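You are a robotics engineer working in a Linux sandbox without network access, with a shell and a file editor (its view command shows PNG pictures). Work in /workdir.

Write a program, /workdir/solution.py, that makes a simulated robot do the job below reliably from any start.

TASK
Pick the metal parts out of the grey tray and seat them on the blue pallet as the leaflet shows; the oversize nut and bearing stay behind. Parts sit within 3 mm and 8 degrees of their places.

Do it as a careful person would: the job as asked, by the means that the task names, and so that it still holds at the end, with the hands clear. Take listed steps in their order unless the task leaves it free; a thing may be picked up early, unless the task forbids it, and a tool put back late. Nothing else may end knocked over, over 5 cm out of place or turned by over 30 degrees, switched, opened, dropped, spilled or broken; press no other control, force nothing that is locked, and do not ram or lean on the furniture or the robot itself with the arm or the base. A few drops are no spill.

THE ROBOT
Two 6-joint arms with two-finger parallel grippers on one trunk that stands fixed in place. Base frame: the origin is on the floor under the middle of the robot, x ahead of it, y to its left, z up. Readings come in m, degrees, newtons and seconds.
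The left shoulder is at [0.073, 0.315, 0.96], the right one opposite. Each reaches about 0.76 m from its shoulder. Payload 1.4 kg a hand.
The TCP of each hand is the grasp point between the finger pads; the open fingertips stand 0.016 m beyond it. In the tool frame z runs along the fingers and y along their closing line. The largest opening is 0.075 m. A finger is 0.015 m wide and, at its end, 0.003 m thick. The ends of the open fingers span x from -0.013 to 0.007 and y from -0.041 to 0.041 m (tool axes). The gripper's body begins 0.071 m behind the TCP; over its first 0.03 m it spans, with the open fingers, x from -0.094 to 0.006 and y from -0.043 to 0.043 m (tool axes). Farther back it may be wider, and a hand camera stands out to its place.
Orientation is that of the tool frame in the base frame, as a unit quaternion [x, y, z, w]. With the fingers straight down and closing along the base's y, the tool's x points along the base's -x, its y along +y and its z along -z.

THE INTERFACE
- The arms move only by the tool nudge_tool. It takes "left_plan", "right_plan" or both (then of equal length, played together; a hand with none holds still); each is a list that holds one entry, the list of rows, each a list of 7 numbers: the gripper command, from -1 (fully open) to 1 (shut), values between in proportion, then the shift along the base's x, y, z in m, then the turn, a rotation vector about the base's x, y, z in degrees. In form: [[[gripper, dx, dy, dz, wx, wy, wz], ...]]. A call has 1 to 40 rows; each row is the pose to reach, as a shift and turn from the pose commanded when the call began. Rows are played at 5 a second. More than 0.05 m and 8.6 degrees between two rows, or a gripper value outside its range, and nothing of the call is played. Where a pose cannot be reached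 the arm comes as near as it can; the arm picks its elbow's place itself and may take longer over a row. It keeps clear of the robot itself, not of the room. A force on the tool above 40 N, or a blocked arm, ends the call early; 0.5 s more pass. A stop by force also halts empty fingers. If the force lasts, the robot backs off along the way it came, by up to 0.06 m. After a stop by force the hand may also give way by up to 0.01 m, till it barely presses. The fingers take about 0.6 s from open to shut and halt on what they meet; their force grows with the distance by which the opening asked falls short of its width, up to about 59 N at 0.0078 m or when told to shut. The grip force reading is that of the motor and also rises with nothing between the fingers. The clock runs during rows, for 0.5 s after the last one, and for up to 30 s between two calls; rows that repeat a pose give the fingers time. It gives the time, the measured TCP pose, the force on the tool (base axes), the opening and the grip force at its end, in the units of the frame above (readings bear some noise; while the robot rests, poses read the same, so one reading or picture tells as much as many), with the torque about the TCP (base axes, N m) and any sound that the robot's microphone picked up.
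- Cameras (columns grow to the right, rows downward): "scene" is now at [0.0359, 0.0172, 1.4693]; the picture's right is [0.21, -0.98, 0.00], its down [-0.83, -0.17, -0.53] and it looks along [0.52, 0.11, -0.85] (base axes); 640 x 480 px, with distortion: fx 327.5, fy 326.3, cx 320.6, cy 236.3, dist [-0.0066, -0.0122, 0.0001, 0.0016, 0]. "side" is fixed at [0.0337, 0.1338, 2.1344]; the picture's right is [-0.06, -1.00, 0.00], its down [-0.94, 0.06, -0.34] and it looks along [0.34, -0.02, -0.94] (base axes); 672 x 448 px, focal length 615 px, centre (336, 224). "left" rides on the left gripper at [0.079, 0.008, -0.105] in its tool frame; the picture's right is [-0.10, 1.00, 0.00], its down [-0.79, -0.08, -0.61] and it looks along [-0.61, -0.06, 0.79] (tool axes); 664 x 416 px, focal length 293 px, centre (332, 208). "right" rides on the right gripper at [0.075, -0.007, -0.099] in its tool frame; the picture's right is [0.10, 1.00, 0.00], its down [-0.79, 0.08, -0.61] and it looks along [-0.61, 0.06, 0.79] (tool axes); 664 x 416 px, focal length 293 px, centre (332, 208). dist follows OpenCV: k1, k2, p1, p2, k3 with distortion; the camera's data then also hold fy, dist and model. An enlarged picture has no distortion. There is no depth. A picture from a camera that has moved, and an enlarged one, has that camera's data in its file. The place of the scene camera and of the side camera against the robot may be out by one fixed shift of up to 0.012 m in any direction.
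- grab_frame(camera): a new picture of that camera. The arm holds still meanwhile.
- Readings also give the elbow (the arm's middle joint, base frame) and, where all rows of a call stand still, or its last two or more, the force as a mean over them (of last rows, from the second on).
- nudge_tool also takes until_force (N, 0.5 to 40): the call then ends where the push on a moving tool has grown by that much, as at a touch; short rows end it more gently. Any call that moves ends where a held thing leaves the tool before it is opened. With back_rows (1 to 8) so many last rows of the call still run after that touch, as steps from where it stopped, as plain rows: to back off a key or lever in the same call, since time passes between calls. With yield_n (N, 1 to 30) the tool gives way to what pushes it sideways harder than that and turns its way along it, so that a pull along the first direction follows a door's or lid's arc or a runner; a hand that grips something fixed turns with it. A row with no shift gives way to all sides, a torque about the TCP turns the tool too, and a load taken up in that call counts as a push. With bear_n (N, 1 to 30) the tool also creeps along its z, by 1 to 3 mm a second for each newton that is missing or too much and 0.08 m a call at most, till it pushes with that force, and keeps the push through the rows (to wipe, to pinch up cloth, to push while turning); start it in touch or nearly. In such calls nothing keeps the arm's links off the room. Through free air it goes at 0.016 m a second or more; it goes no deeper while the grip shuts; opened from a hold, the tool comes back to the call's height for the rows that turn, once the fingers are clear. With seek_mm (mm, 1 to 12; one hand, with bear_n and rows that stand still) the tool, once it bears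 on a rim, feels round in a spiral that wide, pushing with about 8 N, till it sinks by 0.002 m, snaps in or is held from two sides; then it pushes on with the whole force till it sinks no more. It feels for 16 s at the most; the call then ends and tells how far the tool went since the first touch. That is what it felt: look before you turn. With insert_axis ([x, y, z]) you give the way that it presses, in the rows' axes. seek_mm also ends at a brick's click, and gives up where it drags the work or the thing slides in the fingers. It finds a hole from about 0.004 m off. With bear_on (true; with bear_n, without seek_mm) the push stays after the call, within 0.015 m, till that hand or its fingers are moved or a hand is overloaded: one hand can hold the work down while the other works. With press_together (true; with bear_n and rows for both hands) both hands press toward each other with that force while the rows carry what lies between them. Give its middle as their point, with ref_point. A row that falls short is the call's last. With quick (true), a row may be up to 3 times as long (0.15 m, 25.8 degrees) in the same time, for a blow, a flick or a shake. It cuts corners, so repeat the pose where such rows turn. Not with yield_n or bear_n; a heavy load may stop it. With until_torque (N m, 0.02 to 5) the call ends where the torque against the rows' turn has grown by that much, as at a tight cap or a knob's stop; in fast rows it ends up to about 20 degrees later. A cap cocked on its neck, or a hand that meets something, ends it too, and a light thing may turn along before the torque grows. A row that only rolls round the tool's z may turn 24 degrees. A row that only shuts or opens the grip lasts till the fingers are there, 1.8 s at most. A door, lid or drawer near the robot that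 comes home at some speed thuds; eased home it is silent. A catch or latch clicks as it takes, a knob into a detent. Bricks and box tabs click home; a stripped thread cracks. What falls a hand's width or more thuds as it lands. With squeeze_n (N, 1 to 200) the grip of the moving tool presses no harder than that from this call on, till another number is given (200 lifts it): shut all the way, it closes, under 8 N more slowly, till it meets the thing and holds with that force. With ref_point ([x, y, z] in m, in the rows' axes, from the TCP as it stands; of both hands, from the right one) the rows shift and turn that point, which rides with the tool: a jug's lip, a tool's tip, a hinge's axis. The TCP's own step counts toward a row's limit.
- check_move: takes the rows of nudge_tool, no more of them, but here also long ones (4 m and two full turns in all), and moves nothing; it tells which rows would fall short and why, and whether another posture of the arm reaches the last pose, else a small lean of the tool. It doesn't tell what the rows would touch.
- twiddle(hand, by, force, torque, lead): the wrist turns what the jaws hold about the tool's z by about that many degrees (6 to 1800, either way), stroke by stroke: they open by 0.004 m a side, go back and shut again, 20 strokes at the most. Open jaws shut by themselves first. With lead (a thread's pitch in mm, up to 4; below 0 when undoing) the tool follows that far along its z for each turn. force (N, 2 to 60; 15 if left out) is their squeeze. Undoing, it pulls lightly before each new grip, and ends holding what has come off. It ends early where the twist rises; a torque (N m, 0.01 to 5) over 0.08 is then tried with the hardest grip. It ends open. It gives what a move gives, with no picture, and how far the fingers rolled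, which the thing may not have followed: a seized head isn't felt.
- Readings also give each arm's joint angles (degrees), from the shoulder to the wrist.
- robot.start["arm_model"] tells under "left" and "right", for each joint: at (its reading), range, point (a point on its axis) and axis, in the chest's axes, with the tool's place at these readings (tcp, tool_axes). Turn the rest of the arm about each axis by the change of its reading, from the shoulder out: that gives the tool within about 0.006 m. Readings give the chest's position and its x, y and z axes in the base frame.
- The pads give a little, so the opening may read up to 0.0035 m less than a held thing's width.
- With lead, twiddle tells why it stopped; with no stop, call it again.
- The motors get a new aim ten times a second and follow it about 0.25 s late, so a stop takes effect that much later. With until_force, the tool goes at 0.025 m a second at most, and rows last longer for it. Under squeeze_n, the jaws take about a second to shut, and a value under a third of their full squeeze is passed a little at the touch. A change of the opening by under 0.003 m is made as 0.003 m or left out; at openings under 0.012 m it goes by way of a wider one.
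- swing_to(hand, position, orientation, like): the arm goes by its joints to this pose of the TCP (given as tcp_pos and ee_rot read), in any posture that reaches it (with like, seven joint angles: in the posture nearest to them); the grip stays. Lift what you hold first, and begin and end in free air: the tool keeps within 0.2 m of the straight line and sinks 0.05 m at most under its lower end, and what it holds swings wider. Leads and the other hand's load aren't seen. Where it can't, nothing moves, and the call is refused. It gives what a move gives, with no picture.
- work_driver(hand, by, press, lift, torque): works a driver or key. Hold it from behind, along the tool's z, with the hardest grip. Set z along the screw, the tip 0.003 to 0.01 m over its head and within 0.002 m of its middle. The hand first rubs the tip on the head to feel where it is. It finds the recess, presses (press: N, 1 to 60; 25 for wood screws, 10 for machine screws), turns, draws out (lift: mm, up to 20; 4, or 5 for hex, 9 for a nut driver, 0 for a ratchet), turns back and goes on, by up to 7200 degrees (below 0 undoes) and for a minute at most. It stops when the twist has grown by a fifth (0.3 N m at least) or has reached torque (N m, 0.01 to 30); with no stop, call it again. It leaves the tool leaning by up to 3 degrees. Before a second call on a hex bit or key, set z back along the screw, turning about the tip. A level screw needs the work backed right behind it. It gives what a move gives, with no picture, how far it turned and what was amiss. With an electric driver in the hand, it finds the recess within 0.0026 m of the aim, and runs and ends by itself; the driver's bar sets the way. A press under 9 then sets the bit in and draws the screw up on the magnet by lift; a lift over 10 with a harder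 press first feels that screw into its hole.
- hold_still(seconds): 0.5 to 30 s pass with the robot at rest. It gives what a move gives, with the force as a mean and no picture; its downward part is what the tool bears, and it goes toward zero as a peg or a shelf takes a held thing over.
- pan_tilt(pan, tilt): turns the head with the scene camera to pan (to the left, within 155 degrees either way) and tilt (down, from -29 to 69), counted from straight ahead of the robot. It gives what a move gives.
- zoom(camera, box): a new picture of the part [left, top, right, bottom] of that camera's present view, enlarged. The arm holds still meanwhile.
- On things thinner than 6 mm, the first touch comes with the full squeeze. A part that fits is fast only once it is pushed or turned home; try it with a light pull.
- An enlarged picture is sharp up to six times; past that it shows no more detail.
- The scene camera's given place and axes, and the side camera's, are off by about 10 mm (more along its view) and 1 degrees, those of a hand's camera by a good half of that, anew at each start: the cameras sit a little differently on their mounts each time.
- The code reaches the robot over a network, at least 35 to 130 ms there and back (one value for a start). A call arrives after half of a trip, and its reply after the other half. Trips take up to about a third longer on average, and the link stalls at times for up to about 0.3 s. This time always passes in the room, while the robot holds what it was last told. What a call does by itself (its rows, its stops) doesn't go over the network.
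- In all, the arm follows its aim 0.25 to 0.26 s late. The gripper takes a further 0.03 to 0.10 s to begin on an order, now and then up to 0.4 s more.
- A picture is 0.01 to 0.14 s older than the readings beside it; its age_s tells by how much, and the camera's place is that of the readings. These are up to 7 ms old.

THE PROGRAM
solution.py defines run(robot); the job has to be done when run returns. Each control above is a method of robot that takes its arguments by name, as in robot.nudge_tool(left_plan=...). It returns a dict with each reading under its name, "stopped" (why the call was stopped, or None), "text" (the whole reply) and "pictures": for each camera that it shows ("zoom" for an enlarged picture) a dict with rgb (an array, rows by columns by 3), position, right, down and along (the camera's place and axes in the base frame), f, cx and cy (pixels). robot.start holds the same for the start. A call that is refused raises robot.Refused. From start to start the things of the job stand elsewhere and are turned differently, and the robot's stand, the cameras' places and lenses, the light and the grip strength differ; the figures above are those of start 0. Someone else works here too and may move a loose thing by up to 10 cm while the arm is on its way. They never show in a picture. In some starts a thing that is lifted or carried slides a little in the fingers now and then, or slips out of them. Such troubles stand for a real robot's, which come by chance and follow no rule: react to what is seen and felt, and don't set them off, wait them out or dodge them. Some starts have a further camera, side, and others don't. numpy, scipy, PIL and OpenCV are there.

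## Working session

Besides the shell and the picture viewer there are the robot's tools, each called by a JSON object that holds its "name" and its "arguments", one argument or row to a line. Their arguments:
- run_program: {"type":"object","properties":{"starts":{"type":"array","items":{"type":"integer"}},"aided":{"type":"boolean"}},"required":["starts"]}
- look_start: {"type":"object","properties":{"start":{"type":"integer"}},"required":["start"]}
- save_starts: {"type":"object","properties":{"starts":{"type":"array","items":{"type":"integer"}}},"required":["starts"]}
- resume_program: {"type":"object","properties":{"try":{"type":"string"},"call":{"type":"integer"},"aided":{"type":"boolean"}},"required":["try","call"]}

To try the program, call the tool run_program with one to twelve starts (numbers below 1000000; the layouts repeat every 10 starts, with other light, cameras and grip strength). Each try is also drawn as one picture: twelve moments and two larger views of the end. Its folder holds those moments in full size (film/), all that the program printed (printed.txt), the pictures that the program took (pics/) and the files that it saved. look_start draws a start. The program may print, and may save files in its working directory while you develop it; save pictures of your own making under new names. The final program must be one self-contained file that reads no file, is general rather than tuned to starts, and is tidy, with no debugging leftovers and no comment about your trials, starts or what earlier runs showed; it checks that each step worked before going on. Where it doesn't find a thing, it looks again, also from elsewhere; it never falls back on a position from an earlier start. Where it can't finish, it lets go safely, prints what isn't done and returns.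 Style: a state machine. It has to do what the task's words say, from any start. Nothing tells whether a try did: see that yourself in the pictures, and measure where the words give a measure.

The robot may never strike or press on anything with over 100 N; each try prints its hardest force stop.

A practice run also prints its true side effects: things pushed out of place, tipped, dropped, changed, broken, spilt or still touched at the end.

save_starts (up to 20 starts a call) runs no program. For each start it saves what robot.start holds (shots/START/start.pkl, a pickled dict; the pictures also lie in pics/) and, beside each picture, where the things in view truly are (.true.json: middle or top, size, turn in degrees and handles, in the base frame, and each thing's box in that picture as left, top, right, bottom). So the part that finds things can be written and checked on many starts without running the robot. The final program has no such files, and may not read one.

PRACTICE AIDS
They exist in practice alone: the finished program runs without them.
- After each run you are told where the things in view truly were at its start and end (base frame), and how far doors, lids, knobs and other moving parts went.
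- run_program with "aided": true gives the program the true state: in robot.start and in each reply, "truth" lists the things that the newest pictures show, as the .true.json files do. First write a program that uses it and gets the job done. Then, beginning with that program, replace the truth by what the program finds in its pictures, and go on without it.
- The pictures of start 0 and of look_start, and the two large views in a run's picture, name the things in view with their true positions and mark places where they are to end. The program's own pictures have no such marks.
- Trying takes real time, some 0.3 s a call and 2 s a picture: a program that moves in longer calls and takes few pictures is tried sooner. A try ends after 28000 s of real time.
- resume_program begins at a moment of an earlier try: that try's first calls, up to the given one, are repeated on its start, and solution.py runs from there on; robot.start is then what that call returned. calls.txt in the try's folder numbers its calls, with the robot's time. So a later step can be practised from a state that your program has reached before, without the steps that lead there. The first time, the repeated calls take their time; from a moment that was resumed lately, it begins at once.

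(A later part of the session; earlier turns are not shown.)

{"name": "run_program", "arguments": {
  "starts": [142,143,144,145,146,147,148,149,150,151,152,153]
}}

```text
start 142: the program ran to its end; ended at 1068 s after 612 calls; force stops 0; side effects: none; picture: runs/046_start142/film.png
truly, at the start (base frame, m): kit pallet middle [0.468, -0.264, 0.761], turned 64.0 degrees; cap screw middle [0.491, 0.262, 0.812], turned 9.0 degrees; cap screw middle [0.489, 0.036, 0.812], turned -14.0 degrees; bronze bush middle [0.566, 0.275, 0.817], turned -89.0 degrees; bronze bush middle [0.494, 0.111, 0.817], turned -89.0 degrees; shaft collar middle [0.567, 0.015, 0.811], turned 111.0 degrees; shaft collar middle [0.423, 0.146, 0.811], turned -14.0 degrees; toothed pulley middle [0.487, 0.183, 0.817], turned -89.0 degrees; ball bearing middle [0.417, 0.212, 0.811], turned -89.0 degrees; steel nut middle [0.571, 0.145, 0.811], turned -75.0 degrees; steel nut middle [0.41, 0.276, 0.811], turned -48.0 degrees; parallel key middle [0.561, 0.205, 0.81], turned -27.0 degrees; parallel key middle [0.421, 0.022, 0.81], turned 15.0 degrees; oversize nut middle [0.41, 0.088, 0.813], turned -69.0 degrees; oversize bearing middle [0.558, 0.081, 0.811], turned -89.0 degrees; grey picking tray middle [0.485, 0.147, 0.799], turned 1.0 degrees
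truly, at the end (base frame, m): kit pallet middle [0.468, -0.264, 0.761], turned 64.0 degrees; cap screw middle [0.378, -0.326, 0.775], turned 105.0 degrees; cap screw middle [0.402, -0.276, 0.775], turned -68.0 degrees; bronze bush middle [0.46, -0.158, 0.777], turned -94.0 degrees; bronze bush middle [0.433, -0.213, 0.777], turned -114.0 degrees; shaft collar middle [0.451, -0.299, 0.772], turned 91.0 degrees; shaft collar middle [0.427, -0.35, 0.772], turned -106.0 degrees; toothed pulley middle [0.479, -0.24, 0.778], turned 137.0 degrees; ball bearing middle [0.506, -0.181, 0.767], turned -142.0 degrees; steel nut middle [0.497, -0.329, 0.766], turned -116.0 degrees; steel nut middle [0.475, -0.376, 0.766], turned -56.0 degrees; parallel key middle [0.555, -0.207, 0.767], turned 65.0 degrees; parallel key middle [0.525, -0.27, 0.767], turned 64.0 degrees
All twelve parts are seated.

start 143: the program ran to its end; ended at 800 s after 469 calls; force stops 0; side effects: none; picture: runs/046_start143/film.png
truly, at the start (base frame, m): kit pallet middle [0.433, -0.393, 0.761], turned 93.0 degrees; cap screw middle [0.474, 0.161, 0.812], turned 9.0 degrees; cap screw middle [0.472, -0.065, 0.812], turned -14.0 degrees; bronze bush middle [0.549, 0.174, 0.817], turned -90.0 degrees; bronze bush middle [0.477, 0.01, 0.817], turned -90.0 degrees; shaft collar middle [0.549, -0.086, 0.811], turned 110.0 degrees; shaft collar middle [0.406, 0.045, 0.811], turned -15.0 degrees; toothed pulley middle [0.47, 0.082, 0.817], turned -90.0 degrees; ball bearing middle [0.4, 0.111, 0.811], turned -90.0 degrees; steel nut middle [0.554, 0.044, 0.811], turned -76.0 degrees; steel nut middle [0.393, 0.175, 0.811], turned -49.0 degrees; parallel key middle [0.544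, 0.104, 0.81], turned -28.0 degrees; parallel key middle [0.403, -0.079, 0.81], turned 14.0 degrees; oversize nut middle [0.393, -0.013, 0.813], turned -70.0 degrees; oversize bearing middle [0.541, -0.02, 0.811], turned -90.0 degrees; grey picking tray middle [0.468, 0.046, 0.799], turned 0.0 degrees
truly, at the end (base frame, m): kit pallet middle [0.433, -0.393, 0.761], turned 93.0 degrees; cap screw middle [0.385, -0.492, 0.775], turned 76.0 degrees; cap screw middle [0.382, -0.436, 0.775], turned 22.0 degrees; bronze bush middle [0.374, -0.304, 0.777], turned -94.0 degrees; bronze bush middle [0.377, -0.366, 0.777], turned 134.0 degrees; shaft collar middle [0.436, -0.433, 0.772], turned -82.0 degrees; shaft collar middle [0.438, -0.489, 0.772], turned -133.0 degrees; toothed pulley middle [0.432, -0.367, 0.778], turned -156.0 degrees; ball bearing middle [0.426, -0.301, 0.767], turned 2.0 degrees; steel nut middle [0.492, -0.488, 0.766], turned -147.0 degrees; steel nut middle [0.49, -0.436, 0.766], turned -147.0 degrees; parallel key middle [0.483, -0.302, 0.767], turned -87.0 degrees; parallel key middle [0.486, -0.372, 0.767], turned -87.0 degrees
All twelve parts are seated.

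start 144: the program ran to its end; ended at 1775 s after 1094 calls; force stops 0; side effects: none; picture: runs/046_start144/film.png
truly, at the start (base frame, m): kit pallet middle [0.517, -0.282, 0.761], turned 170.0 degrees; cap screw middle [0.533, 0.283, 0.812], turned 4.0 degrees; cap screw middle [0.513, 0.058, 0.812], turned -18.0 degrees; bronze bush middle [0.609, 0.29, 0.817], turned -94.0 degrees; bronze bush middle [0.523, 0.132, 0.817], turned -94.0 degrees; shaft collar middle [0.588, 0.031, 0.811], turned 106.0 degrees; shaft collar middle [0.456, 0.173, 0.811], turned -19.0 degrees; toothed pulley middle [0.522, 0.204, 0.817], turned -94.0 degrees; ball bearing middle [0.455, 0.239, 0.811], turned -94.0 degrees; steel nut middle [0.603, 0.16, 0.811], turned -80.0 degrees; steel nut middle [0.453, 0.303, 0.811], turned -53.0 degrees; parallel key middle [0.598, 0.221, 0.81], turned -32.0 degrees; parallel key middle [0.443, 0.049, 0.81], turned 10.0 degrees; oversize nut middle [0.438, 0.116, 0.813], turned -74.0 degrees; oversize bearing middle [0.585, 0.097, 0.811], turned -94.0 degrees; grey picking tray middle [0.518, 0.168, 0.799], turned -4.0 degrees
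truly, at the end (base frame, m): kit pallet middle [0.551, -0.223, 0.761], turned 171.0 degrees; cap screw middle [0.637, -0.292, 0.775], turned 106.0 degrees; cap screw middle [0.582, -0.282, 0.775], turned 53.0 degrees; bronze bush middle [0.451, -0.262, 0.777], turned -106.0 degrees; bronze bush middle [0.513, -0.272, 0.777], turned -174.0 degrees; shaft collar middle [0.591, -0.229, 0.772], turned -97.0 degrees; shaft collar middle [0.646, -0.238, 0.772], turned -119.0 degrees; toothed pulley middle [0.525, -0.22, 0.778], turned -91.0 degrees; ball bearing middle [0.46, -0.211, 0.767], turned -160.0 degrees; steel nut middle [0.575, 0.232, 0.811], turned 135.0 degrees; steel nut middle [0.605, -0.177, 0.766], turned 51.0 degrees; parallel key middle [0.473, -0.156, 0.767], turned -9.0 degrees; parallel key middle [0.542, -0.168, 0.767], turned -9.0 degrees
Not seated: nut.

start 145: the program ran to its end; ended at 910 s after 553 calls; force stops 0; side effects: none; picture: runs/046_start145/film.png
truly, at the start (base frame, m): kit pallet middle [0.419, -0.241, 0.761], turned -160.0 degrees; cap screw middle [0.374, 0.344, 0.812], turned 10.0 degrees; cap screw middle [0.375, 0.118, 0.812], turned -13.0 degrees; bronze bush middle [0.448, 0.359, 0.817], turned -89.0 degrees; bronze bush middle [0.378, 0.193, 0.817], turned -89.0 degrees; shaft collar middle [0.452, 0.099, 0.811], turned 111.0 degrees; shaft collar middle [0.307, 0.228, 0.811], turned -14.0 degrees; toothed pulley middle [0.37, 0.265, 0.817], turned -89.0 degrees; ball bearing middle [0.3, 0.294, 0.811], turned -89.0 degrees; steel nut middle [0.455, 0.229, 0.811], turned -75.0 degrees; steel nut middle [0.292, 0.357, 0.811], turned -48.0 degrees; parallel key middle [0.444, 0.289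, 0.81], turned -27.0 degrees; parallel key middle [0.306, 0.104, 0.81], turned 15.0 degrees; oversize nut middle [0.295, 0.169, 0.813], turned -69.0 degrees; oversize bearing middle [0.443, 0.165, 0.811], turned -89.0 degrees; grey picking tray middle [0.369, 0.229, 0.799], turned 1.0 degrees
truly, at the end (base frame, m): kit pallet middle [0.419, -0.241, 0.761], turned -160.0 degrees; cap screw middle [0.528, -0.258, 0.775], turned 32.0 degrees; cap screw middle [0.476, -0.277, 0.775], turned -21.0 degrees; bronze bush middle [0.352, -0.323, 0.777], turned -105.0 degrees; bronze bush middle [0.411, -0.302, 0.777], turned -136.0 degrees; shaft collar middle [0.509, -0.207, 0.772], turned 16.0 degrees; shaft collar middle [0.457, -0.227, 0.772], turned -103.0 degrees; toothed pulley middle [0.395, -0.25, 0.778], turned -172.0 degrees; ball bearing middle [0.335, -0.275, 0.767], turned 162.0 degrees; steel nut middle [0.444, -0.175, 0.766], turned -100.0 degrees; steel nut middle [0.493, -0.156, 0.766], turned -160.0 degrees; parallel key middle [0.318, -0.221, 0.767], turned 21.0 degrees; parallel key middle [0.383, -0.197, 0.767], turned 20.0 degrees; grey picking tray middle [0.369, 0.229, 0.799], turned 1.0 degrees; oversize nut middle [0.295, 0.17, 0.813], turned -69.0 degrees
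All twelve parts are seated.

start 146: the program ran to its end; ended at 1054 s after 609 calls; force stops 0; side effects: none; picture: runs/046_start146/film.png
truly, at the start (base frame, m): kit pallet middle [0.506, -0.187, 0.761], turned -23.0 degrees; cap screw middle [0.479, 0.346, 0.812], turned 15.0 degrees; cap screw middle [0.502, 0.122, 0.812], turned -8.0 degrees; bronze bush middle [0.552, 0.368, 0.817], turned -83.0 degrees; bronze bush middle [0.498, 0.197, 0.817], turned -83.0 degrees; shaft collar middle [0.581, 0.11, 0.811], turned 117.0 degrees; shaft collar middle [0.425, 0.224, 0.811], turned -8.0 degrees; toothed pulley middle [0.484, 0.267, 0.817], turned -83.0 degrees; ball bearing middle [0.411, 0.289, 0.811], turned -83.0 degrees; steel nut middle [0.572, 0.24, 0.811], turned -69.0 degrees; steel nut middle [0.397, 0.352, 0.811], turned -42.0 degrees; parallel key middle [0.555, 0.298, 0.81], turned -21.0 degrees; parallel key middle [0.435, 0.1, 0.81], turned 21.0 degrees; oversize nut middle [0.418, 0.165, 0.813], turned -63.0 degrees; oversize bearing middle [0.566, 0.174, 0.811], turned -83.0 degrees; grey picking tray middle [0.486, 0.231, 0.799], turned 7.0 degrees
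truly, at the end (base frame, m): kit pallet middle [0.506, -0.187, 0.761], turned -23.0 degrees; cap screw middle [0.49, -0.122, 0.775], turned -14.0 degrees; cap screw middle [0.439, -0.1, 0.775], turned 10.0 degrees; bronze bush middle [0.612, -0.173, 0.777], turned -157.0 degrees; bronze bush middle [0.555, -0.149, 0.777], turned 50.0 degrees; shaft collar middle [0.418, -0.15, 0.772], turned 125.0 degrees; shaft collar middle [0.469, -0.172, 0.772], turned -28.0 degrees; toothed pulley middle [0.53, -0.197, 0.778], turned -12.0 degrees; ball bearing middle [0.592, -0.221, 0.767], turned 163.0 degrees; steel nut middle [0.396, -0.199, 0.766], turned -143.0 degrees; steel nut middle [0.444, -0.219, 0.766], turned -83.0 degrees; parallel key middle [0.567, -0.272, 0.767], turned -23.0 degrees; parallel key middle [0.502, -0.244, 0.767], turned -23.0 degrees
All twelve parts are seated.

start 147: the program ran to its end; ended at 864 s after 508 calls; force stops 0; side effects: none; picture: runs/046_start147/film.png
truly, at the start (base frame, m): kit pallet middle [0.433, -0.335, 0.761], turned -11.0 degrees; cap screw middle [0.47, 0.166, 0.812], turned 6.0 degrees; cap screw middle [0.458, -0.06, 0.812], turned -16.0 degrees; bronze bush middle [0.546, 0.176, 0.817], turned -92.0 degrees; bronze bush middle [0.466, 0.015, 0.817], turned -92.0 degrees; shaft collar middle [0.535, -0.084, 0.811], turned 108.0 degrees; shaft collar middle [0.397, 0.053, 0.811], turned -17.0 degrees; toothed pulley middle [0.462, 0.087, 0.817], turned -92.0 degrees; ball bearing middle [0.393, 0.119, 0.811], turned -92.0 degrees; steel nut middle [0.545, 0.046, 0.811], turned -78.0 degrees; steel nut middle [0.39, 0.183, 0.811], turned -51.0 degrees; parallel key middle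 [0.537, 0.106, 0.81], turned -30.0 degrees; parallel key middle [0.389, -0.071, 0.81], turned 12.0 degrees; oversize nut middle [0.381, -0.004, 0.813], turned -72.0 degrees; oversize bearing middle [0.529, -0.017, 0.811], turned -92.0 degrees; grey picking tray middle [0.459, 0.051, 0.799], turned -2.0 degrees
truly, at the end (base frame, m): kit pallet middle [0.433, -0.335, 0.761], turned -11.0 degrees; cap screw middle [0.349, -0.263, 0.775], turned -30.0 degrees; cap screw middle [0.404, -0.274, 0.775], turned -7.0 degrees; bronze bush middle [0.533, -0.3, 0.777], turned -132.0 degrees; bronze bush middle [0.472, -0.288, 0.777], turned 128.0 degrees; shaft collar middle [0.393, -0.326, 0.772], turned -80.0 degrees; shaft collar middle [0.338, -0.316, 0.772], turned -139.0 degrees; toothed pulley middle [0.458, -0.339, 0.778], turned -149.0 degrees; ball bearing middle [0.524, -0.35, 0.767], turned -86.0 degrees; steel nut middle [0.326, -0.369, 0.766], turned 169.0 degrees; steel nut middle [0.377, -0.379, 0.766], turned -11.0 degrees; parallel key middle [0.509, -0.405, 0.767], turned -11.0 degrees; parallel key middle [0.44, -0.391, 0.767], turned -12.0 degrees
All twelve parts are seated.

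start 148: the program ran to its end; ended at 1150 s after 685 calls; force stops 0; side effects: none; picture: runs/046_start148/film.png
truly, at the start (base frame, m): kit pallet middle [0.459, -0.278, 0.761], turned 152.0 degrees; cap screw middle [0.448, 0.31, 0.812], turned 9.0 degrees; cap screw middle [0.447, 0.084, 0.812], turned -14.0 degrees; bronze bush middle [0.523, 0.324, 0.817], turned -89.0 degrees; bronze bush middle [0.451, 0.159, 0.817], turned -89.0 degrees; shaft collar middle [0.524, 0.064, 0.811], turned 111.0 degrees; shaft collar middle [0.381, 0.195, 0.811], turned -14.0 degrees; toothed pulley middle [0.444, 0.231, 0.817], turned -89.0 degrees; ball bearing middle [0.374, 0.26, 0.811], turned -89.0 degrees; steel nut middle [0.529, 0.194, 0.811], turned -75.0 degrees; steel nut middle [0.367, 0.324, 0.811], turned -48.0 degrees; parallel key middle [0.518, 0.254, 0.81], turned -27.0 degrees; parallel key middle [0.378, 0.071, 0.81], turned 15.0 degrees; oversize nut middle [0.367, 0.136, 0.813], turned -69.0 degrees; grey picking tray middle [0.443, 0.195, 0.799], turned 1.0 degrees; oversize bearing middle [0.515, 0.13, 0.811], turned -89.0 degrees
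truly, at the end (base frame, m): kit pallet middle [0.459, -0.278, 0.761], turned 152.0 degrees; cap screw middle [0.519, -0.371, 0.775], turned 88.0 degrees; cap screw middle [0.469, -0.344, 0.775], turned 66.0 degrees; bronze bush middle [0.352, -0.283, 0.777], turned -111.0 degrees; bronze bush middle [0.408, -0.312, 0.777], turned -137.0 degrees; shaft collar middle [0.495, -0.297, 0.772], turned -178.0 degrees; shaft collar middle [0.544, -0.323, 0.772], turned -43.0 degrees; toothed pulley middle [0.436, -0.266, 0.778], turned -53.0 degrees; ball bearing middle [0.377, -0.236, 0.767], turned 9.0 degrees; steel nut middle [0.524, -0.252, 0.766], turned -148.0 degrees; steel nut middle [0.57, -0.277, 0.766], turned 31.0 degrees; parallel key middle [0.406, -0.189, 0.767], turned -28.0 degrees; parallel key middle [0.469, -0.222, 0.767], turned -28.0 degrees; oversize nut middle [0.367, 0.136, 0.813], turned -69.0 degrees; grey picking tray middle [0.443, 0.195, 0.799], turned 1.0 degrees
All twelve parts are seated.

start 149: the program ran to its end; ended at 844 s after 498 calls; force stops 0; side effects: none; picture: runs/046_start149/film.png
truly, at the start (base frame, m): kit pallet middle [0.432, -0.32, 0.761], turned 145.0 degrees; cap screw middle [0.43, 0.218, 0.812], turned 6.0 degrees; cap screw middle [0.417, -0.008, 0.812], turned -17.0 degrees; bronze bush middle [0.505, 0.228, 0.817], turned -92.0 degrees; bronze bush middle [0.425, 0.067, 0.817], turned -92.0 degrees; shaft collar middle [0.493, -0.032, 0.811], turned 108.0 degrees; shaft collar middle [0.357, 0.106, 0.811], turned -17.0 degrees; toothed pulley middle [0.422, 0.139, 0.817], turned -92.0 degrees; ball bearing middle [0.353, 0.172, 0.811], turned -92.0 degrees; steel nut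 middle [0.504, 0.098, 0.811], turned -78.0 degrees; steel nut middle [0.35, 0.236, 0.811], turned -51.0 degrees; parallel key middle [0.497, 0.158, 0.81], turned -30.0 degrees; parallel key middle [0.348, -0.018, 0.81], turned 12.0 degrees; oversize nut middle [0.34, 0.048, 0.813], turned -72.0 degrees; oversize bearing middle [0.488, 0.034, 0.811], turned -92.0 degrees; grey picking tray middle [0.418, 0.103, 0.799], turned -2.0 degrees
truly, at the end (base frame, m): kit pallet middle [0.432, -0.32, 0.761], turned 145.0 degrees; cap screw middle [0.434, -0.387, 0.775], turned 82.0 degrees; cap screw middle [0.48, -0.419, 0.775], turned -31.0 degrees; bronze bush middle [0.325, -0.312, 0.777], turned -55.0 degrees; bronze bush middle [0.376, -0.347, 0.777], turned -31.0 degrees; shaft collar middle [0.464, -0.343, 0.772], turned -15.0 degrees; shaft collar middle [0.51, -0.375, 0.772], turned -44.0 degrees; toothed pulley middle [0.411, -0.305, 0.778], turned -136.0 degrees; ball bearing middle [0.355, -0.269, 0.767], turned -150.0 degrees; steel nut middle [0.543, -0.331, 0.766], turned -154.0 degrees; steel nut middle [0.5, -0.301, 0.766], turned 25.0 degrees; parallel key middle [0.39, -0.225, 0.767], turned -35.0 degrees; parallel key middle [0.448, -0.266, 0.767], turned -35.0 degrees
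All twelve parts are seated.

start 150: the program ran to its end; ended at 999 s after 597 calls; force stops 0; side effects: none; picture: runs/046_start150/film.png
truly, at the start (base frame, m): kit pallet middle [0.513, -0.117, 0.761], turned -43.0 degrees; cap screw middle [0.521, 0.417, 0.812], turned 16.0 degrees; cap screw middle [0.548, 0.193, 0.812], turned -7.0 degrees; bronze bush middle [0.594, 0.44, 0.817], turned -82.0 degrees; bronze bush middle [0.543, 0.267, 0.817], turned -82.0 degrees; shaft collar middle [0.627, 0.182, 0.811], turned 118.0 degrees; shaft collar middle [0.469, 0.294, 0.811], turned -7.0 degrees; toothed pulley middle [0.527, 0.338, 0.817], turned -82.0 degrees; ball bearing middle [0.454, 0.358, 0.811], turned -82.0 degrees; steel nut middle [0.615, 0.312, 0.811], turned -68.0 degrees; steel nut middle [0.439, 0.421, 0.811], turned -41.0 degrees; parallel key middle [0.597, 0.37, 0.81], turned -20.0 degrees; parallel key middle [0.481, 0.17, 0.81], turned 22.0 degrees; oversize nut middle [0.462, 0.234, 0.813], turned -62.0 degrees; grey picking tray middle [0.53, 0.302, 0.799], turned 8.0 degrees
truly, at the end (base frame, m): kit pallet middle [0.513, -0.117, 0.761], turned -43.0 degrees; cap screw middle [0.52, -0.05, 0.775], turned 43.0 degrees; cap screw middle [0.48, -0.011, 0.775], turned 21.0 degrees; bronze bush middle [0.617, -0.14, 0.777], turned -169.0 degrees; bronze bush middle [0.572, -0.098, 0.777], turned -23.0 degrees; shaft collar middle [0.484, -0.09, 0.772], turned 139.0 degrees; shaft collar middle [0.443, -0.051, 0.772], turned -159.0 degrees; toothed pulley middle [0.532, -0.135, 0.778], turned -132.0 degrees; ball bearing middle [0.581, -0.179, 0.767], turned -148.0 degrees; steel nut middle [0.443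, -0.125, 0.766], turned -103.0 degrees; steel nut middle [0.405, -0.089, 0.766], turned -163.0 degrees; parallel key middle [0.54, -0.217, 0.767], turned -43.0 degrees; parallel key middle [0.489, -0.169, 0.767], turned -43.0 degrees; oversize nut middle [0.462, 0.234, 0.813], turned -62.0 degrees; grey picking tray middle [0.53, 0.302, 0.799], turned 8.0 degrees
All twelve parts are seated.

start 151: the program ran to its end; ended at 848 s after 499 calls; force stops 0; side effects: none; picture: runs/046_start151/film.png
truly, at the start (base frame, m): kit pallet middle [0.451, -0.28, 0.761], turned -18.0 degrees; cap screw middle [0.406, 0.221, 0.812], turned 14.0 degrees; cap screw middle [0.429, -0.003, 0.812], turned -7.0 degrees; bronze bush middle [0.479, 0.243, 0.817], turned -83.0 degrees; bronze bush middle [0.425, 0.072, 0.817], turned -83.0 degrees; shaft collar middle [0.509, -0.015, 0.811], turned 117.0 degrees; shaft collar middle [0.352, 0.099, 0.811], turned -8.0 degrees; toothed pulley middle [0.411, 0.142, 0.817], turned -83.0 degrees; ball bearing middle [0.338, 0.164, 0.811], turned -83.0 degrees; steel nut middle [0.499, 0.115, 0.811], turned -69.0 degrees; steel nut middle [0.324, 0.226, 0.811], turned -42.0 degrees; parallel key middle [0.481, 0.173, 0.81], turned -21.0 degrees; parallel key middle [0.363, -0.025, 0.81], turned 21.0 degrees; oversize nut middle [0.345, 0.04, 0.813], turned -63.0 degrees; leaflet middle [0.743, -0.211, 0.873], turned -83.0 degrees; oversize bearing middle [0.493, 0.05, 0.811], turned -83.0 degrees
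truly, at the end (base frame, m): kit pallet middle [0.451, -0.28, 0.761], turned -18.0 degrees; cap screw middle [0.376, -0.2, 0.775], turned 8.0 degrees; cap screw middle [0.429, -0.216, 0.775], turned -30.0 degrees; bronze bush middle [0.555, -0.256, 0.777], turned -107.0 degrees; bronze bush middle [0.496, -0.238, 0.777], turned -77.0 degrees; shaft collar middle [0.413, -0.267, 0.772], turned 143.0 degrees; shaft collar middle [0.359, -0.251, 0.772], turned -17.0 degrees; toothed pulley middle [0.476, -0.288, 0.778], turned -149.0 degrees; ball bearing middle [0.539, -0.306, 0.767], turned -96.0 degrees; steel nut middle [0.391, -0.317, 0.766], turned 103.0 degrees; steel nut middle [0.342, -0.302, 0.766], turned -138.0 degrees; parallel key middle [0.518, -0.358, 0.767], turned -17.0 degrees; parallel key middle [0.451, -0.337, 0.767], turned -18.0 degrees
All twelve parts are seated.

start 152: the program ran to its end; ended at 996 s after 576 calls; force stops 0; side effects: none; picture: runs/046_start152/film.png
truly, at the start (base frame, m): kit pallet middle [0.468, -0.264, 0.761], turned 64.0 degrees; cap screw middle [0.491, 0.262, 0.812], turned 9.0 degrees; cap screw middle [0.489, 0.036, 0.812], turned -14.0 degrees; bronze bush middle [0.566, 0.275, 0.817], turned -89.0 degrees; bronze bush middle [0.494, 0.111, 0.817], turned -89.0 degrees; shaft collar middle [0.567, 0.015, 0.811], turned 111.0 degrees; shaft collar middle [0.423, 0.146, 0.811], turned -14.0 degrees; toothed pulley middle [0.487, 0.183, 0.817], turned -89.0 degrees; ball bearing middle [0.417, 0.212, 0.811], turned -89.0 degrees; steel nut middle [0.571, 0.145, 0.811], turned -75.0 degrees; steel nut middle [0.41, 0.276, 0.811], turned -48.0 degrees; parallel key middle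 [0.561, 0.205, 0.81], turned -27.0 degrees; parallel key middle [0.421, 0.022, 0.81], turned 15.0 degrees; oversize nut middle [0.41, 0.088, 0.813], turned -69.0 degrees; oversize bearing middle [0.558, 0.081, 0.811], turned -89.0 degrees; grey picking tray middle [0.485, 0.147, 0.799], turned 1.0 degrees
truly, at the end (base frame, m): kit pallet middle [0.468, -0.264, 0.761], turned 64.0 degrees; cap screw middle [0.378, -0.327, 0.775], turned -42.0 degrees; cap screw middle [0.402, -0.277, 0.775], turned -67.0 degrees; bronze bush middle [0.46, -0.158, 0.777], turned -107.0 degrees; bronze bush middle [0.433, -0.213, 0.777], turned -116.0 degrees; shaft collar middle [0.451, -0.3, 0.772], turned 94.0 degrees; shaft collar middle [0.427, -0.351, 0.772], turned -103.0 degrees; toothed pulley middle [0.479, -0.241, 0.778], turned 143.0 degrees; ball bearing middle [0.507, -0.181, 0.767], turned 117.0 degrees; steel nut middle [0.497, -0.329, 0.766], turned -116.0 degrees; steel nut middle [0.475, -0.375, 0.766], turned -116.0 degrees; parallel key middle [0.555, -0.209, 0.767], turned 64.0 degrees; parallel key middle [0.525, -0.272, 0.767], turned 64.0 degrees
All twelve parts are seated.

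start 153: the program ran to its end; ended at 848 s after 482 calls; force stops 0; side effects: none; picture: runs/046_start153/film.png
truly, at the start (base frame, m): kit pallet middle [0.433, -0.393, 0.761], turned 93.0 degrees; cap screw middle [0.474, 0.161, 0.812], turned 9.0 degrees; cap screw middle [0.472, -0.065, 0.812], turned -14.0 degrees; bronze bush middle [0.549, 0.174, 0.817], turned -90.0 degrees; bronze bush middle [0.477, 0.01, 0.817], turned -90.0 degrees; shaft collar middle [0.549, -0.086, 0.811], turned 110.0 degrees; shaft collar middle [0.406, 0.045, 0.811], turned -15.0 degrees; toothed pulley middle [0.47, 0.082, 0.817], turned -90.0 degrees; ball bearing middle [0.4, 0.111, 0.811], turned -90.0 degrees; steel nut middle [0.554, 0.044, 0.811], turned -76.0 degrees; steel nut middle [0.393, 0.175, 0.811], turned -49.0 degrees; parallel key middle [0.544, 0.104, 0.81], turned -28.0 degrees; parallel key middle [0.403, -0.079, 0.81], turned 14.0 degrees; oversize nut middle [0.393, -0.013, 0.813], turned -70.0 degrees; oversize bearing middle [0.541, -0.02, 0.811], turned -90.0 degrees; grey picking tray middle [0.468, 0.046, 0.799], turned 0.0 degrees
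truly, at the end (base frame, m): kit pallet middle [0.433, -0.393, 0.761], turned 93.0 degrees; cap screw middle [0.385, -0.492, 0.775], turned 74.0 degrees; cap screw middle [0.382, -0.435, 0.775], turned 22.0 degrees; bronze bush middle [0.374, -0.304, 0.777], turned 114.0 degrees; bronze bush middle [0.377, -0.366, 0.777], turned 109.0 degrees; shaft collar middle [0.435, -0.432, 0.772], turned -63.0 degrees; shaft collar middle [0.438, -0.489, 0.772], turned -72.0 degrees; toothed pulley middle [0.432, -0.367, 0.778], turned -161.0 degrees; ball bearing middle [0.426, -0.301, 0.767], turned 26.0 degrees; steel nut middle [0.492, -0.488, 0.766], turned -147.0 degrees; steel nut middle [0.49, -0.436, 0.766], turned -147.0 degrees; parallel key middle [0.482, -0.302, 0.767], turned 93.0 degrees; parallel key middle [0.486, -0.372, 0.767], turned -87.0 degrees
All twelve parts are seated.
```

```bash
cd /workdir/runs/046_start144; ls | head; cat printed.txt | tail -30; wc -l calls.txt; ls pics | wc -l; sed -n 1,3p calls.txt | cut -c1-300
```

```text
calls.txt
film
film.png
pics
printed.txt
solution.py
Not seated: nut.
1094 calls.txt
760
1 2.8 s nudge_tool
2 4.2 s nudge_tool
3 4.2 s zoom
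```

View /workdir/runs/046_start144/film.png

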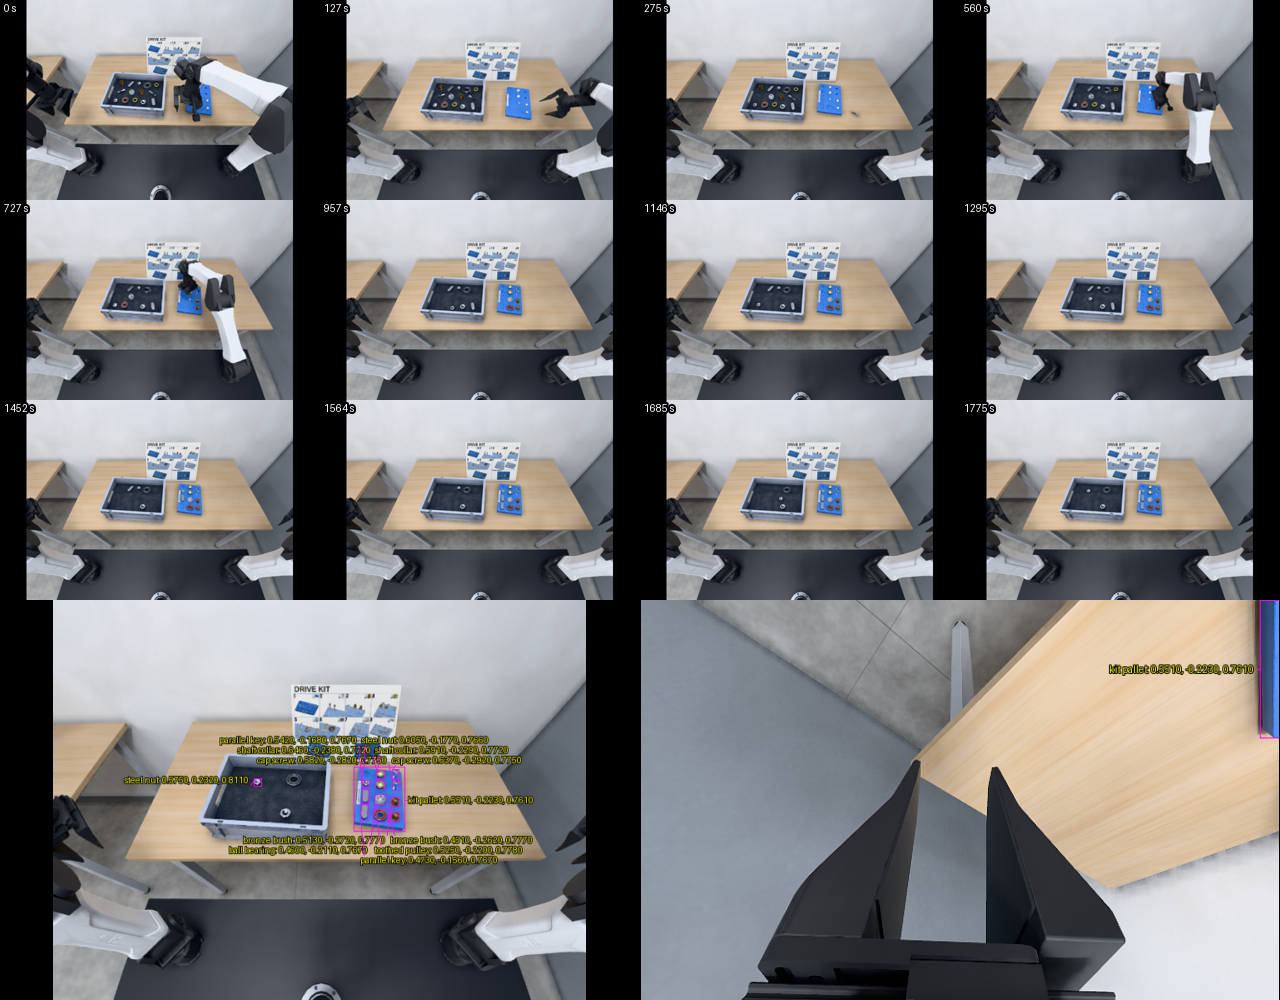

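```bash
cd /workdir/dev; cat job.py
```

```text
# ---------------------------------------------------------------- the job

TRIES, FAULTS = 14, 10  # how often a seat is tried, and how often a state may break off
PUSH = 7 * MM  # how far below its seat a part is commanded, so that the soft joints press it home
HEAD_POSES = [(0, 55), (0, 55), (0, 47), (14, 58), (-14, 58), (0, 64), (28, 50), (-28, 50)]


class Job:
    """The state machine: each state is a method that returns the next one, or None at the end.

    It begins with prepare, survey and calibrate. A part then goes through survey, choose, take, deliver, line_up,
    insert and back_off; where one grip cannot bring it to its seat, set_down lays it where a better one can.
    A part that is not seen leads to search, one that no grip fits to make_room and drag.
    Whatever goes wrong leads back to survey, which also checks every seat that should be filled.
    """

    def __init__(self, robot):
        self.link = Link(robot)
        self.arms, self.head, self.scene = self.link.arms, self.link.head, Scene(self.link.head)
        self.relief = self.planner = self.move = self.due = self.held = self.origin = self.goal = None
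        self.tries, self.misses = collections.Counter(), collections.defaultdict(list)
        self.deliveries = self.blind = self.faults = self.vain_searches = 0
        self.searched = self.second_round = False
        self.sought, self.dice = set(), np.random.default_rng(0)

    def run(self):
        state = self.prepare
        while state:
            if DEBUG: log(state.__name__)
            try:
                state = state()
            except (self.link.robot.Refused, ArithmeticError, LookupError, ValueError, cv2.error) as fault:
                if DEBUG: log('FAULT', _tb.format_exc())
                print(f"The state '{state.__name__}' broke off: {fault}")
                state = self.recover
        left = ", ".join(seat.kind.name for seat in self.open_seats())
        print(f"Not seated: {left}." if left else "All twelve parts are seated.")

    # ---- states

    def prepare(self):
        """Finds each hand's camera on its hand, and gets the arms out of the head camera's way."""
        for arm in self.arms:
            for turn in (-25, -10, -40):
                arm.swing(np.array([turn, -5, 88, 55, 90, 0]) * DEG)
                if arm.find_fingertips():
                    break
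            arm.swing(PARK)
        self.head.turn(*HEAD_POSES[0])
        return self.survey

    def survey(self):
        """Parks the arms and looks at the pallet, the tray and all the parts."""
        for arm in self.arms:
            self.park(arm)
        if self.held and not self.holding():
            return self.lose
        if not self.scene.survey([apply(arm.tool(), hand_points(arm, arm.opening)) for arm in self.arms], self.held):
            return self.look_round
        self.relief, self.searched = Relief(self.scene), False
        if not self.arms[0].sightings and not self.arms[1].sightings:
            return self.calibrate
        if not self.held:
            return self.choose
        self.planner = Planner(self.arms, self.scene, self.held, self.planner.seat, self.dice, self.planner.away_from)
        return self.deliver

    def look_round(self):
        """The tray or the pallet was not seen: looks again, then from other head poses, where the arms learn anew."""
        self.blind += 1
        if self.blind >= len(HEAD_POSES):
            return self.finish
        if HEAD_POSES[self.blind] != HEAD_POSES[self.blind - 1]:
            self.head.turn(*HEAD_POSES[self.blind])
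            self.scene.wood = None
            for arm in self.arms:
                arm.sightings = []
        return self.survey

    def calibrate(self):
        """Shows each arm the tray and the pallet from several postures, to learn the arm's errors."""
        for arm in self.arms:
            places = [self.scene.tray.frame[:3, 3], self.scene.pallet.frame[:3, 3]]
            for place, count in zip(sorted(places, key=lambda place: length(place - shoulder(arm.hand))), (5, 3)):
                for q in viewpoints(arm, self.relief, place, count):
                    if self.travel(arm, q, 44 * MM):
                        self.bearings(arm, self.scene.landmarks(), (9,) if len(arm.sightings) < 2 else (4, 9))
            self.park(arm)
        return self.survey if any(arm.sightings for arm in self.arms) else self.look_round

    def choose(self):
        """Takes the leaflet's first open step, and the easiest part for it; one that lies astray goes first."""
        seat = next((seat for seat in self.open_seats() if self.tries[seat] < TRIES), None)
        if seat is None:
            return self.finish
        parts = [part for part in self.scene.parts if part.kind is seat.kind]
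        if seat.kind in self.scene.missing() and not self.searched and not (parts and seat in self.sought):
            self.sought.add(seat)
            return self.search
        self.tries[seat] += 1
        dice = self.dice if self.tries[seat] > 2 else None
        astray = [part for part in parts if part.ground is not self.scene.foam or part.handled]
        untouched = [part for part in parts if part not in astray]
        for candidates, rough in itertools.product((astray, untouched), (False, True)):
            planners = [Planner(self.arms, self.scene, part, seat, dice) for part in candidates]
            moves = [(planner.taking(rough, self.misses[seat][1:]), planner) for planner in planners]
            self.move, self.planner = min(moves, key=lambda pair: pair[0].cost, default=(Move(), None))
            if self.move.cost < DEAD_END:
                if DEBUG: log(seat.kind.name, say(self.move))
                return self.take
        if DEBUG: log(seat.kind.name, len(parts), 'NONE')
        self.tries[seat] += 2
        for part in parts:
            part.doubted = True
        self.due = (astray or parts or [None])[0]
        return self.make_room if self.due else self.survey

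    def make_room(self):
        """No grip fits the part that is due: picks a close neighbour of it to be laid aside."""
        gaps = {part: length(part.middle - self.due.middle) - part.kind.shape.radius for part in self.scene.parts}
        for part in sorted(gaps, key=gaps.get):
            seat = next((seat for seat in self.open_seats() if seat.kind is part.kind), None)
            if seat and part is not self.due and gaps[part] < 0.055:
                self.planner = Planner(self.arms, self.scene, part, seat, away_from=self.due)
                self.move = self.planner.taking()
                if self.move.cost < DEAD_END:
                    if DEBUG: log(part.kind.name, say(self.move))
                    return self.take
        return self.drag

    def drag(self):
        """No neighbour is in the way of a grip: presses the shut fingertips on the part and pulls it into the open."""
        self.planner = Planner(self.arms, self.scene, self.due, None)
        pull = self.planner.best_pull()
        move = Move() if pull is None else self.planner.dragging(pull)
        if DEBUG: log('DRAG', pull if pull is None else pull * 1e3, move.cost < math.inf and say(move))
        if move.cost < math.inf:
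            move.arm.aim_opening(0)
            aside = self.planner.leeway(move.arm, move.tool, hand_points(move.arm, 0))
            if self.hover(move.arm, pose(shift=aside) @ move.tool, 0.06):
                way = [aside + (LIFT - PUSH) * Z, -PUSH * Z, pull - PUSH * Z, pull + LIFT * Z]
                move.arm.glide(*pose(shift=np.array(way)) @ self.as_seen(move.arm, move.tool), pace=0.006)
        return self.survey

    def search(self):
        """Looks for missing parts on the tray's rim; then with the hands' cameras along its walls and on the pallet."""
        self.searched, wanted = True, self.scene.missing()
        self.scene.look_on_rim()
        nooks = [*self.scene.tray.nooks(self.head.whole.frame[:3, 3]), (self.scene.pallet.frame[:3, 3], 0 * X)]
        for place, wall in nooks:
            if self.scene.missing() != wanted:
                break
            for arm in sorted(self.arms, key=lambda arm: length(place - shoulder(arm.hand))):
                if any(self.travel(arm, q, 44 * MM) for q in viewpoints(arm, self.relief, place, 1, wall, self.dice)):
                    self.comb(arm)
                    break
            for arm in self.arms:
                self.park(arm)
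        self.vain_searches = self.vain_searches + 1 if self.scene.missing() == wanted else 0
        self.relief = Relief(self.scene)
        return self.choose

    def take(self):
        """Looks at the part from above, closes the fingers on it and lifts it.

        If the hand's camera keeps failing to make it out, every fourth try goes by what the head has just seen.
        """
        arm, grip, part = self.move.arm, self.move.grip, self.planner.part
        part.frame, part.doubted, misses = self.move.frame, True, self.misses[self.planner.seat]
        misses.append(self.move)
        arm.aim_opening(grip.opening)
        aside = self.planner.leeway(arm, self.move.tool, hand_points(arm, grip.opening))
        if DEBUG and aside.any(): log('ASIDE', aside * 1e3)
        if not self.hover(arm, pose(shift=aside) @ self.move.tool, 0.06):
            return self.survey
        offset = self.as_seen(arm, np.eye(4))
        seen = Part(part.kind, offset @ part.frame, part.ground, propped=part.propped)
        view = self.scene.tray.screen(arm.look(seen.middle + corners([0.035] * 3)), offset)
        fit = refit(seen, view, 16 * MM, 10 * DEG, sink=1.2 * MM)
        if DEBUG: note('take', part.kind.name, view, seen, fit, (fit.frame - seen.frame)[:3, 3] * 1e3)
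        if fit.share < 0.33 and len(misses) % 4:
            return self.survey
        tool = (seen.frame if fit.share < 0.33 else fit.frame) @ grip.frame
        if aside.any():
            arm.glide(pose(shift=aside + LIFT * Z) @ tool)
        if arm.alight(tool, LIFT, 2.5 * MM, 2 * MM) is None:
            return self.back_off
        shift = step_between(tool, arm.tool())[:3] * [1, 0, 1]
        arm.set_opening(0)
        if DEBUG: log('grip', round(arm.opening * 1e3, 1), 'off', step_between(tool, arm.tool())[:3] * 1e3)
        if not self.holding():
            return self.back_off
        misses.clear()
        self.scene.parts.remove(part)
        self.held, self.origin, self.deliveries = Part(part.kind, part.frame), part.frame, 0
        self.move.grip = Grip(grip.frame @ pose(shift=shift), grip.width, rough=grip.rough)
        aside = self.planner.leeway(arm, self.move.tool, self.bulk(arm))
        if DEBUG and aside.any(): log('ASIDE', aside * 1e3)
        arm.glide(raised(arm.tool(), LIFT), *[pose(shift=aside + LIFT * Z) @ arm.tool()] * bool(aside.any()))
        return self.deliver

    def deliver(self):
        """Carries the part to its seat or, if this grip does not get it there, to a bare place or its old one."""
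        arm, grip = self.move.arm, self.move.grip
        if not self.holding():
            return self.lose
        self.deliveries += 1
        if self.deliveries > 1:
            self.planner.dice = self.dice
        move = self.planner.placing(arm, grip, to_seat=self.deliveries <= 3)
        if DEBUG: log(say(move))
        if self.deliveries > 9:
            return self.let_go
        if move.cost == math.inf or self.deliveries > 7:
            move = Move(DEAD_END, arm, grip, self.origin)
        if not (self.hover(arm, move.tool, 0.055 if move.seat else 0.04) and self.holding()):
            return self.deliver
        self.move = move
        return self.line_up if move.seat else self.set_down

    def set_down(self):
        """Lowers the part onto the bare place under it."""
        arm, frame = self.move.arm, self.move.frame
        tool = self.as_seen(arm, frame) @ self.move.grip.frame
        if not (arm.glide(raised(tool, LIFT), raised(tool, 5 * MM)) and self.holding()):
            return self.deliver
        arm.glide(raised(tool, -4 * MM), pace=0.005)
        if DEBUG: log('down', (arm.tool() - tool)[:3, 3] * 1e3)
        foot = apply(frame, self.held.kind.shape.hull)[:, 2].min()
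        part = Part(self.held.kind, frame, min(self.scene.grounds, key=lambda ground: abs(ground.height - foot)))
        part.handled, part.doubted = True, self.move.grip.rough
        self.scene.parts.append(part)
        return self.back_off

    def let_go(self):
        """No good place can be reached: lowers the part onto whatever is under it."""
        arm = self.move.arm
        tools = raised(arm.tool(), -np.arange(0, 0.3, 2 * MM))
        free = (self.planner.relief.clearance(tools, self.bulk(arm)) > 0) & ~np.isnan(arm.solve(tools, 0.0)[:, 0])
        arm.glide(tools[max(np.argmin(free) - 1, 0)])
        return self.back_off

    def line_up(self):
        """Brings the part just over its seat, as the hand's camera sees both."""
        arm, seat, pallet = self.move.arm, self.move.seat, self.scene.pallet
        for last in (False, True):
            self.measure_grip()
            offset = self.bearings(arm, [pallet, *pallet.seated()])
            if not self.holding():
                return self.lose
            if offset is None:
                return self.survey
            self.goal = offset @ self.move.tool
            if self.planner.seating(arm, self.move.grip).cost == math.inf:
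                return self.deliver
            if not (last or arm.glide(raised(self.goal, seat.entry + 7 * MM))):
                return self.deliver
        return self.insert

    def insert(self):
        """Lowers the part into its seat; where it stays on top, tries again a little to each side."""
        arm, seat = self.move.arm, self.move.seat
        aim = arm.alight(raised(self.goal, seat.entry + 4 * MM), 0.01, 1.2 * MM, 4 * MM)
        twists = about(Z, np.array([1, 1, -1, -1, 1, -1, 0]) * 3 * DEG * bool(seat.kind.sides))
        for shift in [] if aim is None else [0 * X, *circle(3.2 * MM, 6)[0]]:
            over = pose(shift=shift) @ aim
            pushed = raised(over, -seat.entry - 4 * MM - PUSH)
            arm.glide(*[over] * bool(shift.any()), pushed, pace=0.006)
            if DEBUG: log('in', (arm.tool() - self.goal)[:3, 3] * 1e3)
            if (arm.tool() - self.goal)[2, 3] > 1.2 * MM and self.holding():
                arm.glide(*turned(pose(shift=[*circle(3 * MM, 6)[0], 0 * X]) @ pushed, twists))
                if DEBUG: log('wiggled', (arm.tool() - self.goal)[:3, 3] * 1e3)
            if not self.holding():
                break
            if (arm.tool() - self.goal)[2, 3] < max(3.2 * MM, 0.4 * seat.entry):
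                seat.filled = True
                return self.back_off
            arm.glide(raised(over, 2 * MM))
        if not self.holding():
            return self.lose
        arm.glide(raised(self.goal, seat.entry + LIFT))
        return self.deliver

    def lose(self):
        """The part has left the fingers: lifts them before they open. The survey tells if it fell into its seat."""
        if DEBUG: log('LOST', self.held.kind.name, round(self.move.arm.opening * 1e3, 1), self.move.arm.tool()[:3, 3] * 1e3)
        if self.move.seat:
            self.move.seat.filled = True
        self.move.arm.glide(raised(self.move.arm.tool(), LIFT))
        return self.back_off

    def back_off(self):
        """Stops pressing, lets go and lifts the fingers clear."""
        arm = self.move.arm
        arm.follow([arm.q])
        arm.set_opening(self.move.grip.opening)
        self.held = None
        arm.glide(raised(arm.tool(), LIFT))
        self.relief = Relief(self.scene)
        return self.survey

    def recover(self):
        """A state broke off: looks at everything anew or, after too many such faults, only lets go."""
        self.faults += 1
        if self.faults < FAULTS:
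            return self.survey
        return self.let_go if self.held and self.faults < FAULTS + 3 else None

    def finish(self):
        """Lays down what is still held, and goes back once to the steps that failed."""
        if self.held:
            self.deliveries = max(self.deliveries, 3)
            return self.deliver
        if self.second_round or self.blind >= len(HEAD_POSES) or not self.open_seats():
            return None
        self.second_round, self.tries = True, collections.Counter(dict.fromkeys(self.open_seats(), TRIES // 2))
        return self.survey

    # ---- steps that states share

    def open_seats(self):
        return [seat for seat in self.scene.pallet.seats if not seat.filled]

    def holding(self):
        return self.move.grip.holds(self.move.arm.opening)

    def load(self, arm):
        """Points on what the arm holds, in its tool's frame."""
        held = self.held and arm is self.move.arm
        return apply(inv(self.move.grip.frame), self.held.kind.shape.hull[::2]) if held else np.zeros((0, 3))

    def bulk(self, arm):
        return np.vstack([hand_points(arm, max(arm.opening, arm.aimed_opening())), self.load(arm)])

    def travel(self, arm, goal, wanted=14 * MM, relief=None, most_lack=0.59):
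        """Swings an arm to these readings, if there is a way with room enough; tells whether it got there."""
        stops, lack = route(arm, relief or self.relief, goal, self.bulk(arm), wanted)
        if DEBUG and lack > 0.3: log('ROUTE LACKS', round(lack, 2))
        return lack <= most_lack and arm.swing(*stops)

    def hover(self, arm, tool, height):
        q = arm.solve(raised(tool, LIFT), 0.0)
        return not np.isnan(q[0]) and self.travel(arm, perch(arm, q, tool[2, 3] + height), relief=self.planner.relief)

    def park(self, arm):
        if np.abs(arm.q - PARK).max() > 3 * DEG:
            if any(self.travel(arm, PARK, 24 * MM, most_lack=1) if self.relief else arm.swing(PARK) for _ in range(3)):
                arm.settle(PARK)

    def look(self, arm):
        """A whole picture of a hand's camera that knows what hides things in it, and what is too far off to tell."""
        view = arm.look()
        view.mask_off(view.silhouette(apply(arm.tool(), self.load(arm)), 3 * MM), beyond=0.55)
        return view

    def bearings(self, arm, things, reaches=(3, 7)):
        """Corrects an arm by what its camera sees of known things; gives how far off they still seem, or None."""
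        view = self.look(arm)
        middle = np.r_[arm.tool()[:2, 3], self.scene.deck.height]
        group = Group([thing for thing in things if length(thing.frame[:3, 3] - middle) < 0.6], pose(shift=middle))
        for reach in reaches if group.members else ():
            fit = sight(group, view, arm.tool(), reach)
            if DEBUG: note('pallet', '', view, group, fit, step_between(arm.tool(), fit.frame @ inv(group.frame) @ arm.tool()) * np.repeat([1e3, 1 / DEG], 3), fit.count)
            if fit.share > 0.55 and fit.count > 100:
                return arm.learn(group.frame, view, fit)
        return None

    def as_seen(self, arm, frame):
        """A pose in the scene, corrected for what is left of the arm's errors where it now stands."""
        offset = self.bearings(arm, self.scene.landmarks())
        return frame if offset is None else offset @ frame

    def comb(self, arm):
        """Sweeps all that the hand's camera sees for missing parts; after vain searches a poorer likeness will do."""
        back = inv(self.as_seen(arm, np.eye(4)))

        def corrected(view):
            view.frame = back @ view.frame
            return view

        def closeup(place):
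            return corrected(arm.look(place + corners([0.045, 0.045, 0.01])))

        whole = corrected(self.look(arm))
        for ground in self.scene.grounds:
            self.scene.sweep(ground, whole, closeup, LIKENESS * 0.75 ** min(self.vain_searches, 2))

    def measure_grip(self):
        """Finds the held part in the hand's camera; it can only have slid on the pads, or turned about their line."""
        arm, grip, part = self.move.arm, self.move.grip, self.held
        tool, shape = arm.tool(), part.kind.shape
        part.frame = tool @ inv(grip.frame)
        view = arm.look(part.middle + corners([shape.radius + 0.012] * 2 + [shape.height / 2 + 0.01]))
        for other in self.scene.pallet.seated():
            if 0 < view.inside(other.middle)[2] < view.inside(part.middle)[2]:
                view.mask_off(other.cover(view, 2 * MM))
        slides = grid(span(6 * MM, 1.5 * MM), [0], span(6 * MM, 1.5 * MM))
        frames = [tool @ pose(rot(turn * Y), PAD + slides) @ pose(shift=-PAD) @ inv(grip.frame)
                  for turn in span(12 * DEG, 4 * DEG)]
        scores = np.concatenate([rank(part, view, group, 0.8 * MM) for group in frames])
        covariance = hinged(grip.frame @ pose(shift=PAD), [2 * MM, 0.5 * MM, 2 * MM, 0.01, 0.04, 0.015])
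        fits = [fit_edges(part, view, start, covariance, [2, 1.2, 0.8, 0.6], part.frame)
                for start in [part.frame, *distinct(np.concatenate(frames), scores, 2, 3 * MM, 0.02)]]
        fit = max(fits, key=lambda fit: fit.share * (1.1 if fit is fits[0] else 1))
        if DEBUG: note('held', part.kind.name, view, part, fit, step_between(tool @ pose(shift=PAD), fit.frame @ grip.frame @ pose(shift=PAD)) * np.repeat([1e3, 1 / DEG], 3))
        if fit.share > 0.35:
            self.move.grip = Grip(inv(fit.frame) @ tool, grip.width)


def run(robot):
    Job(robot).run()
```

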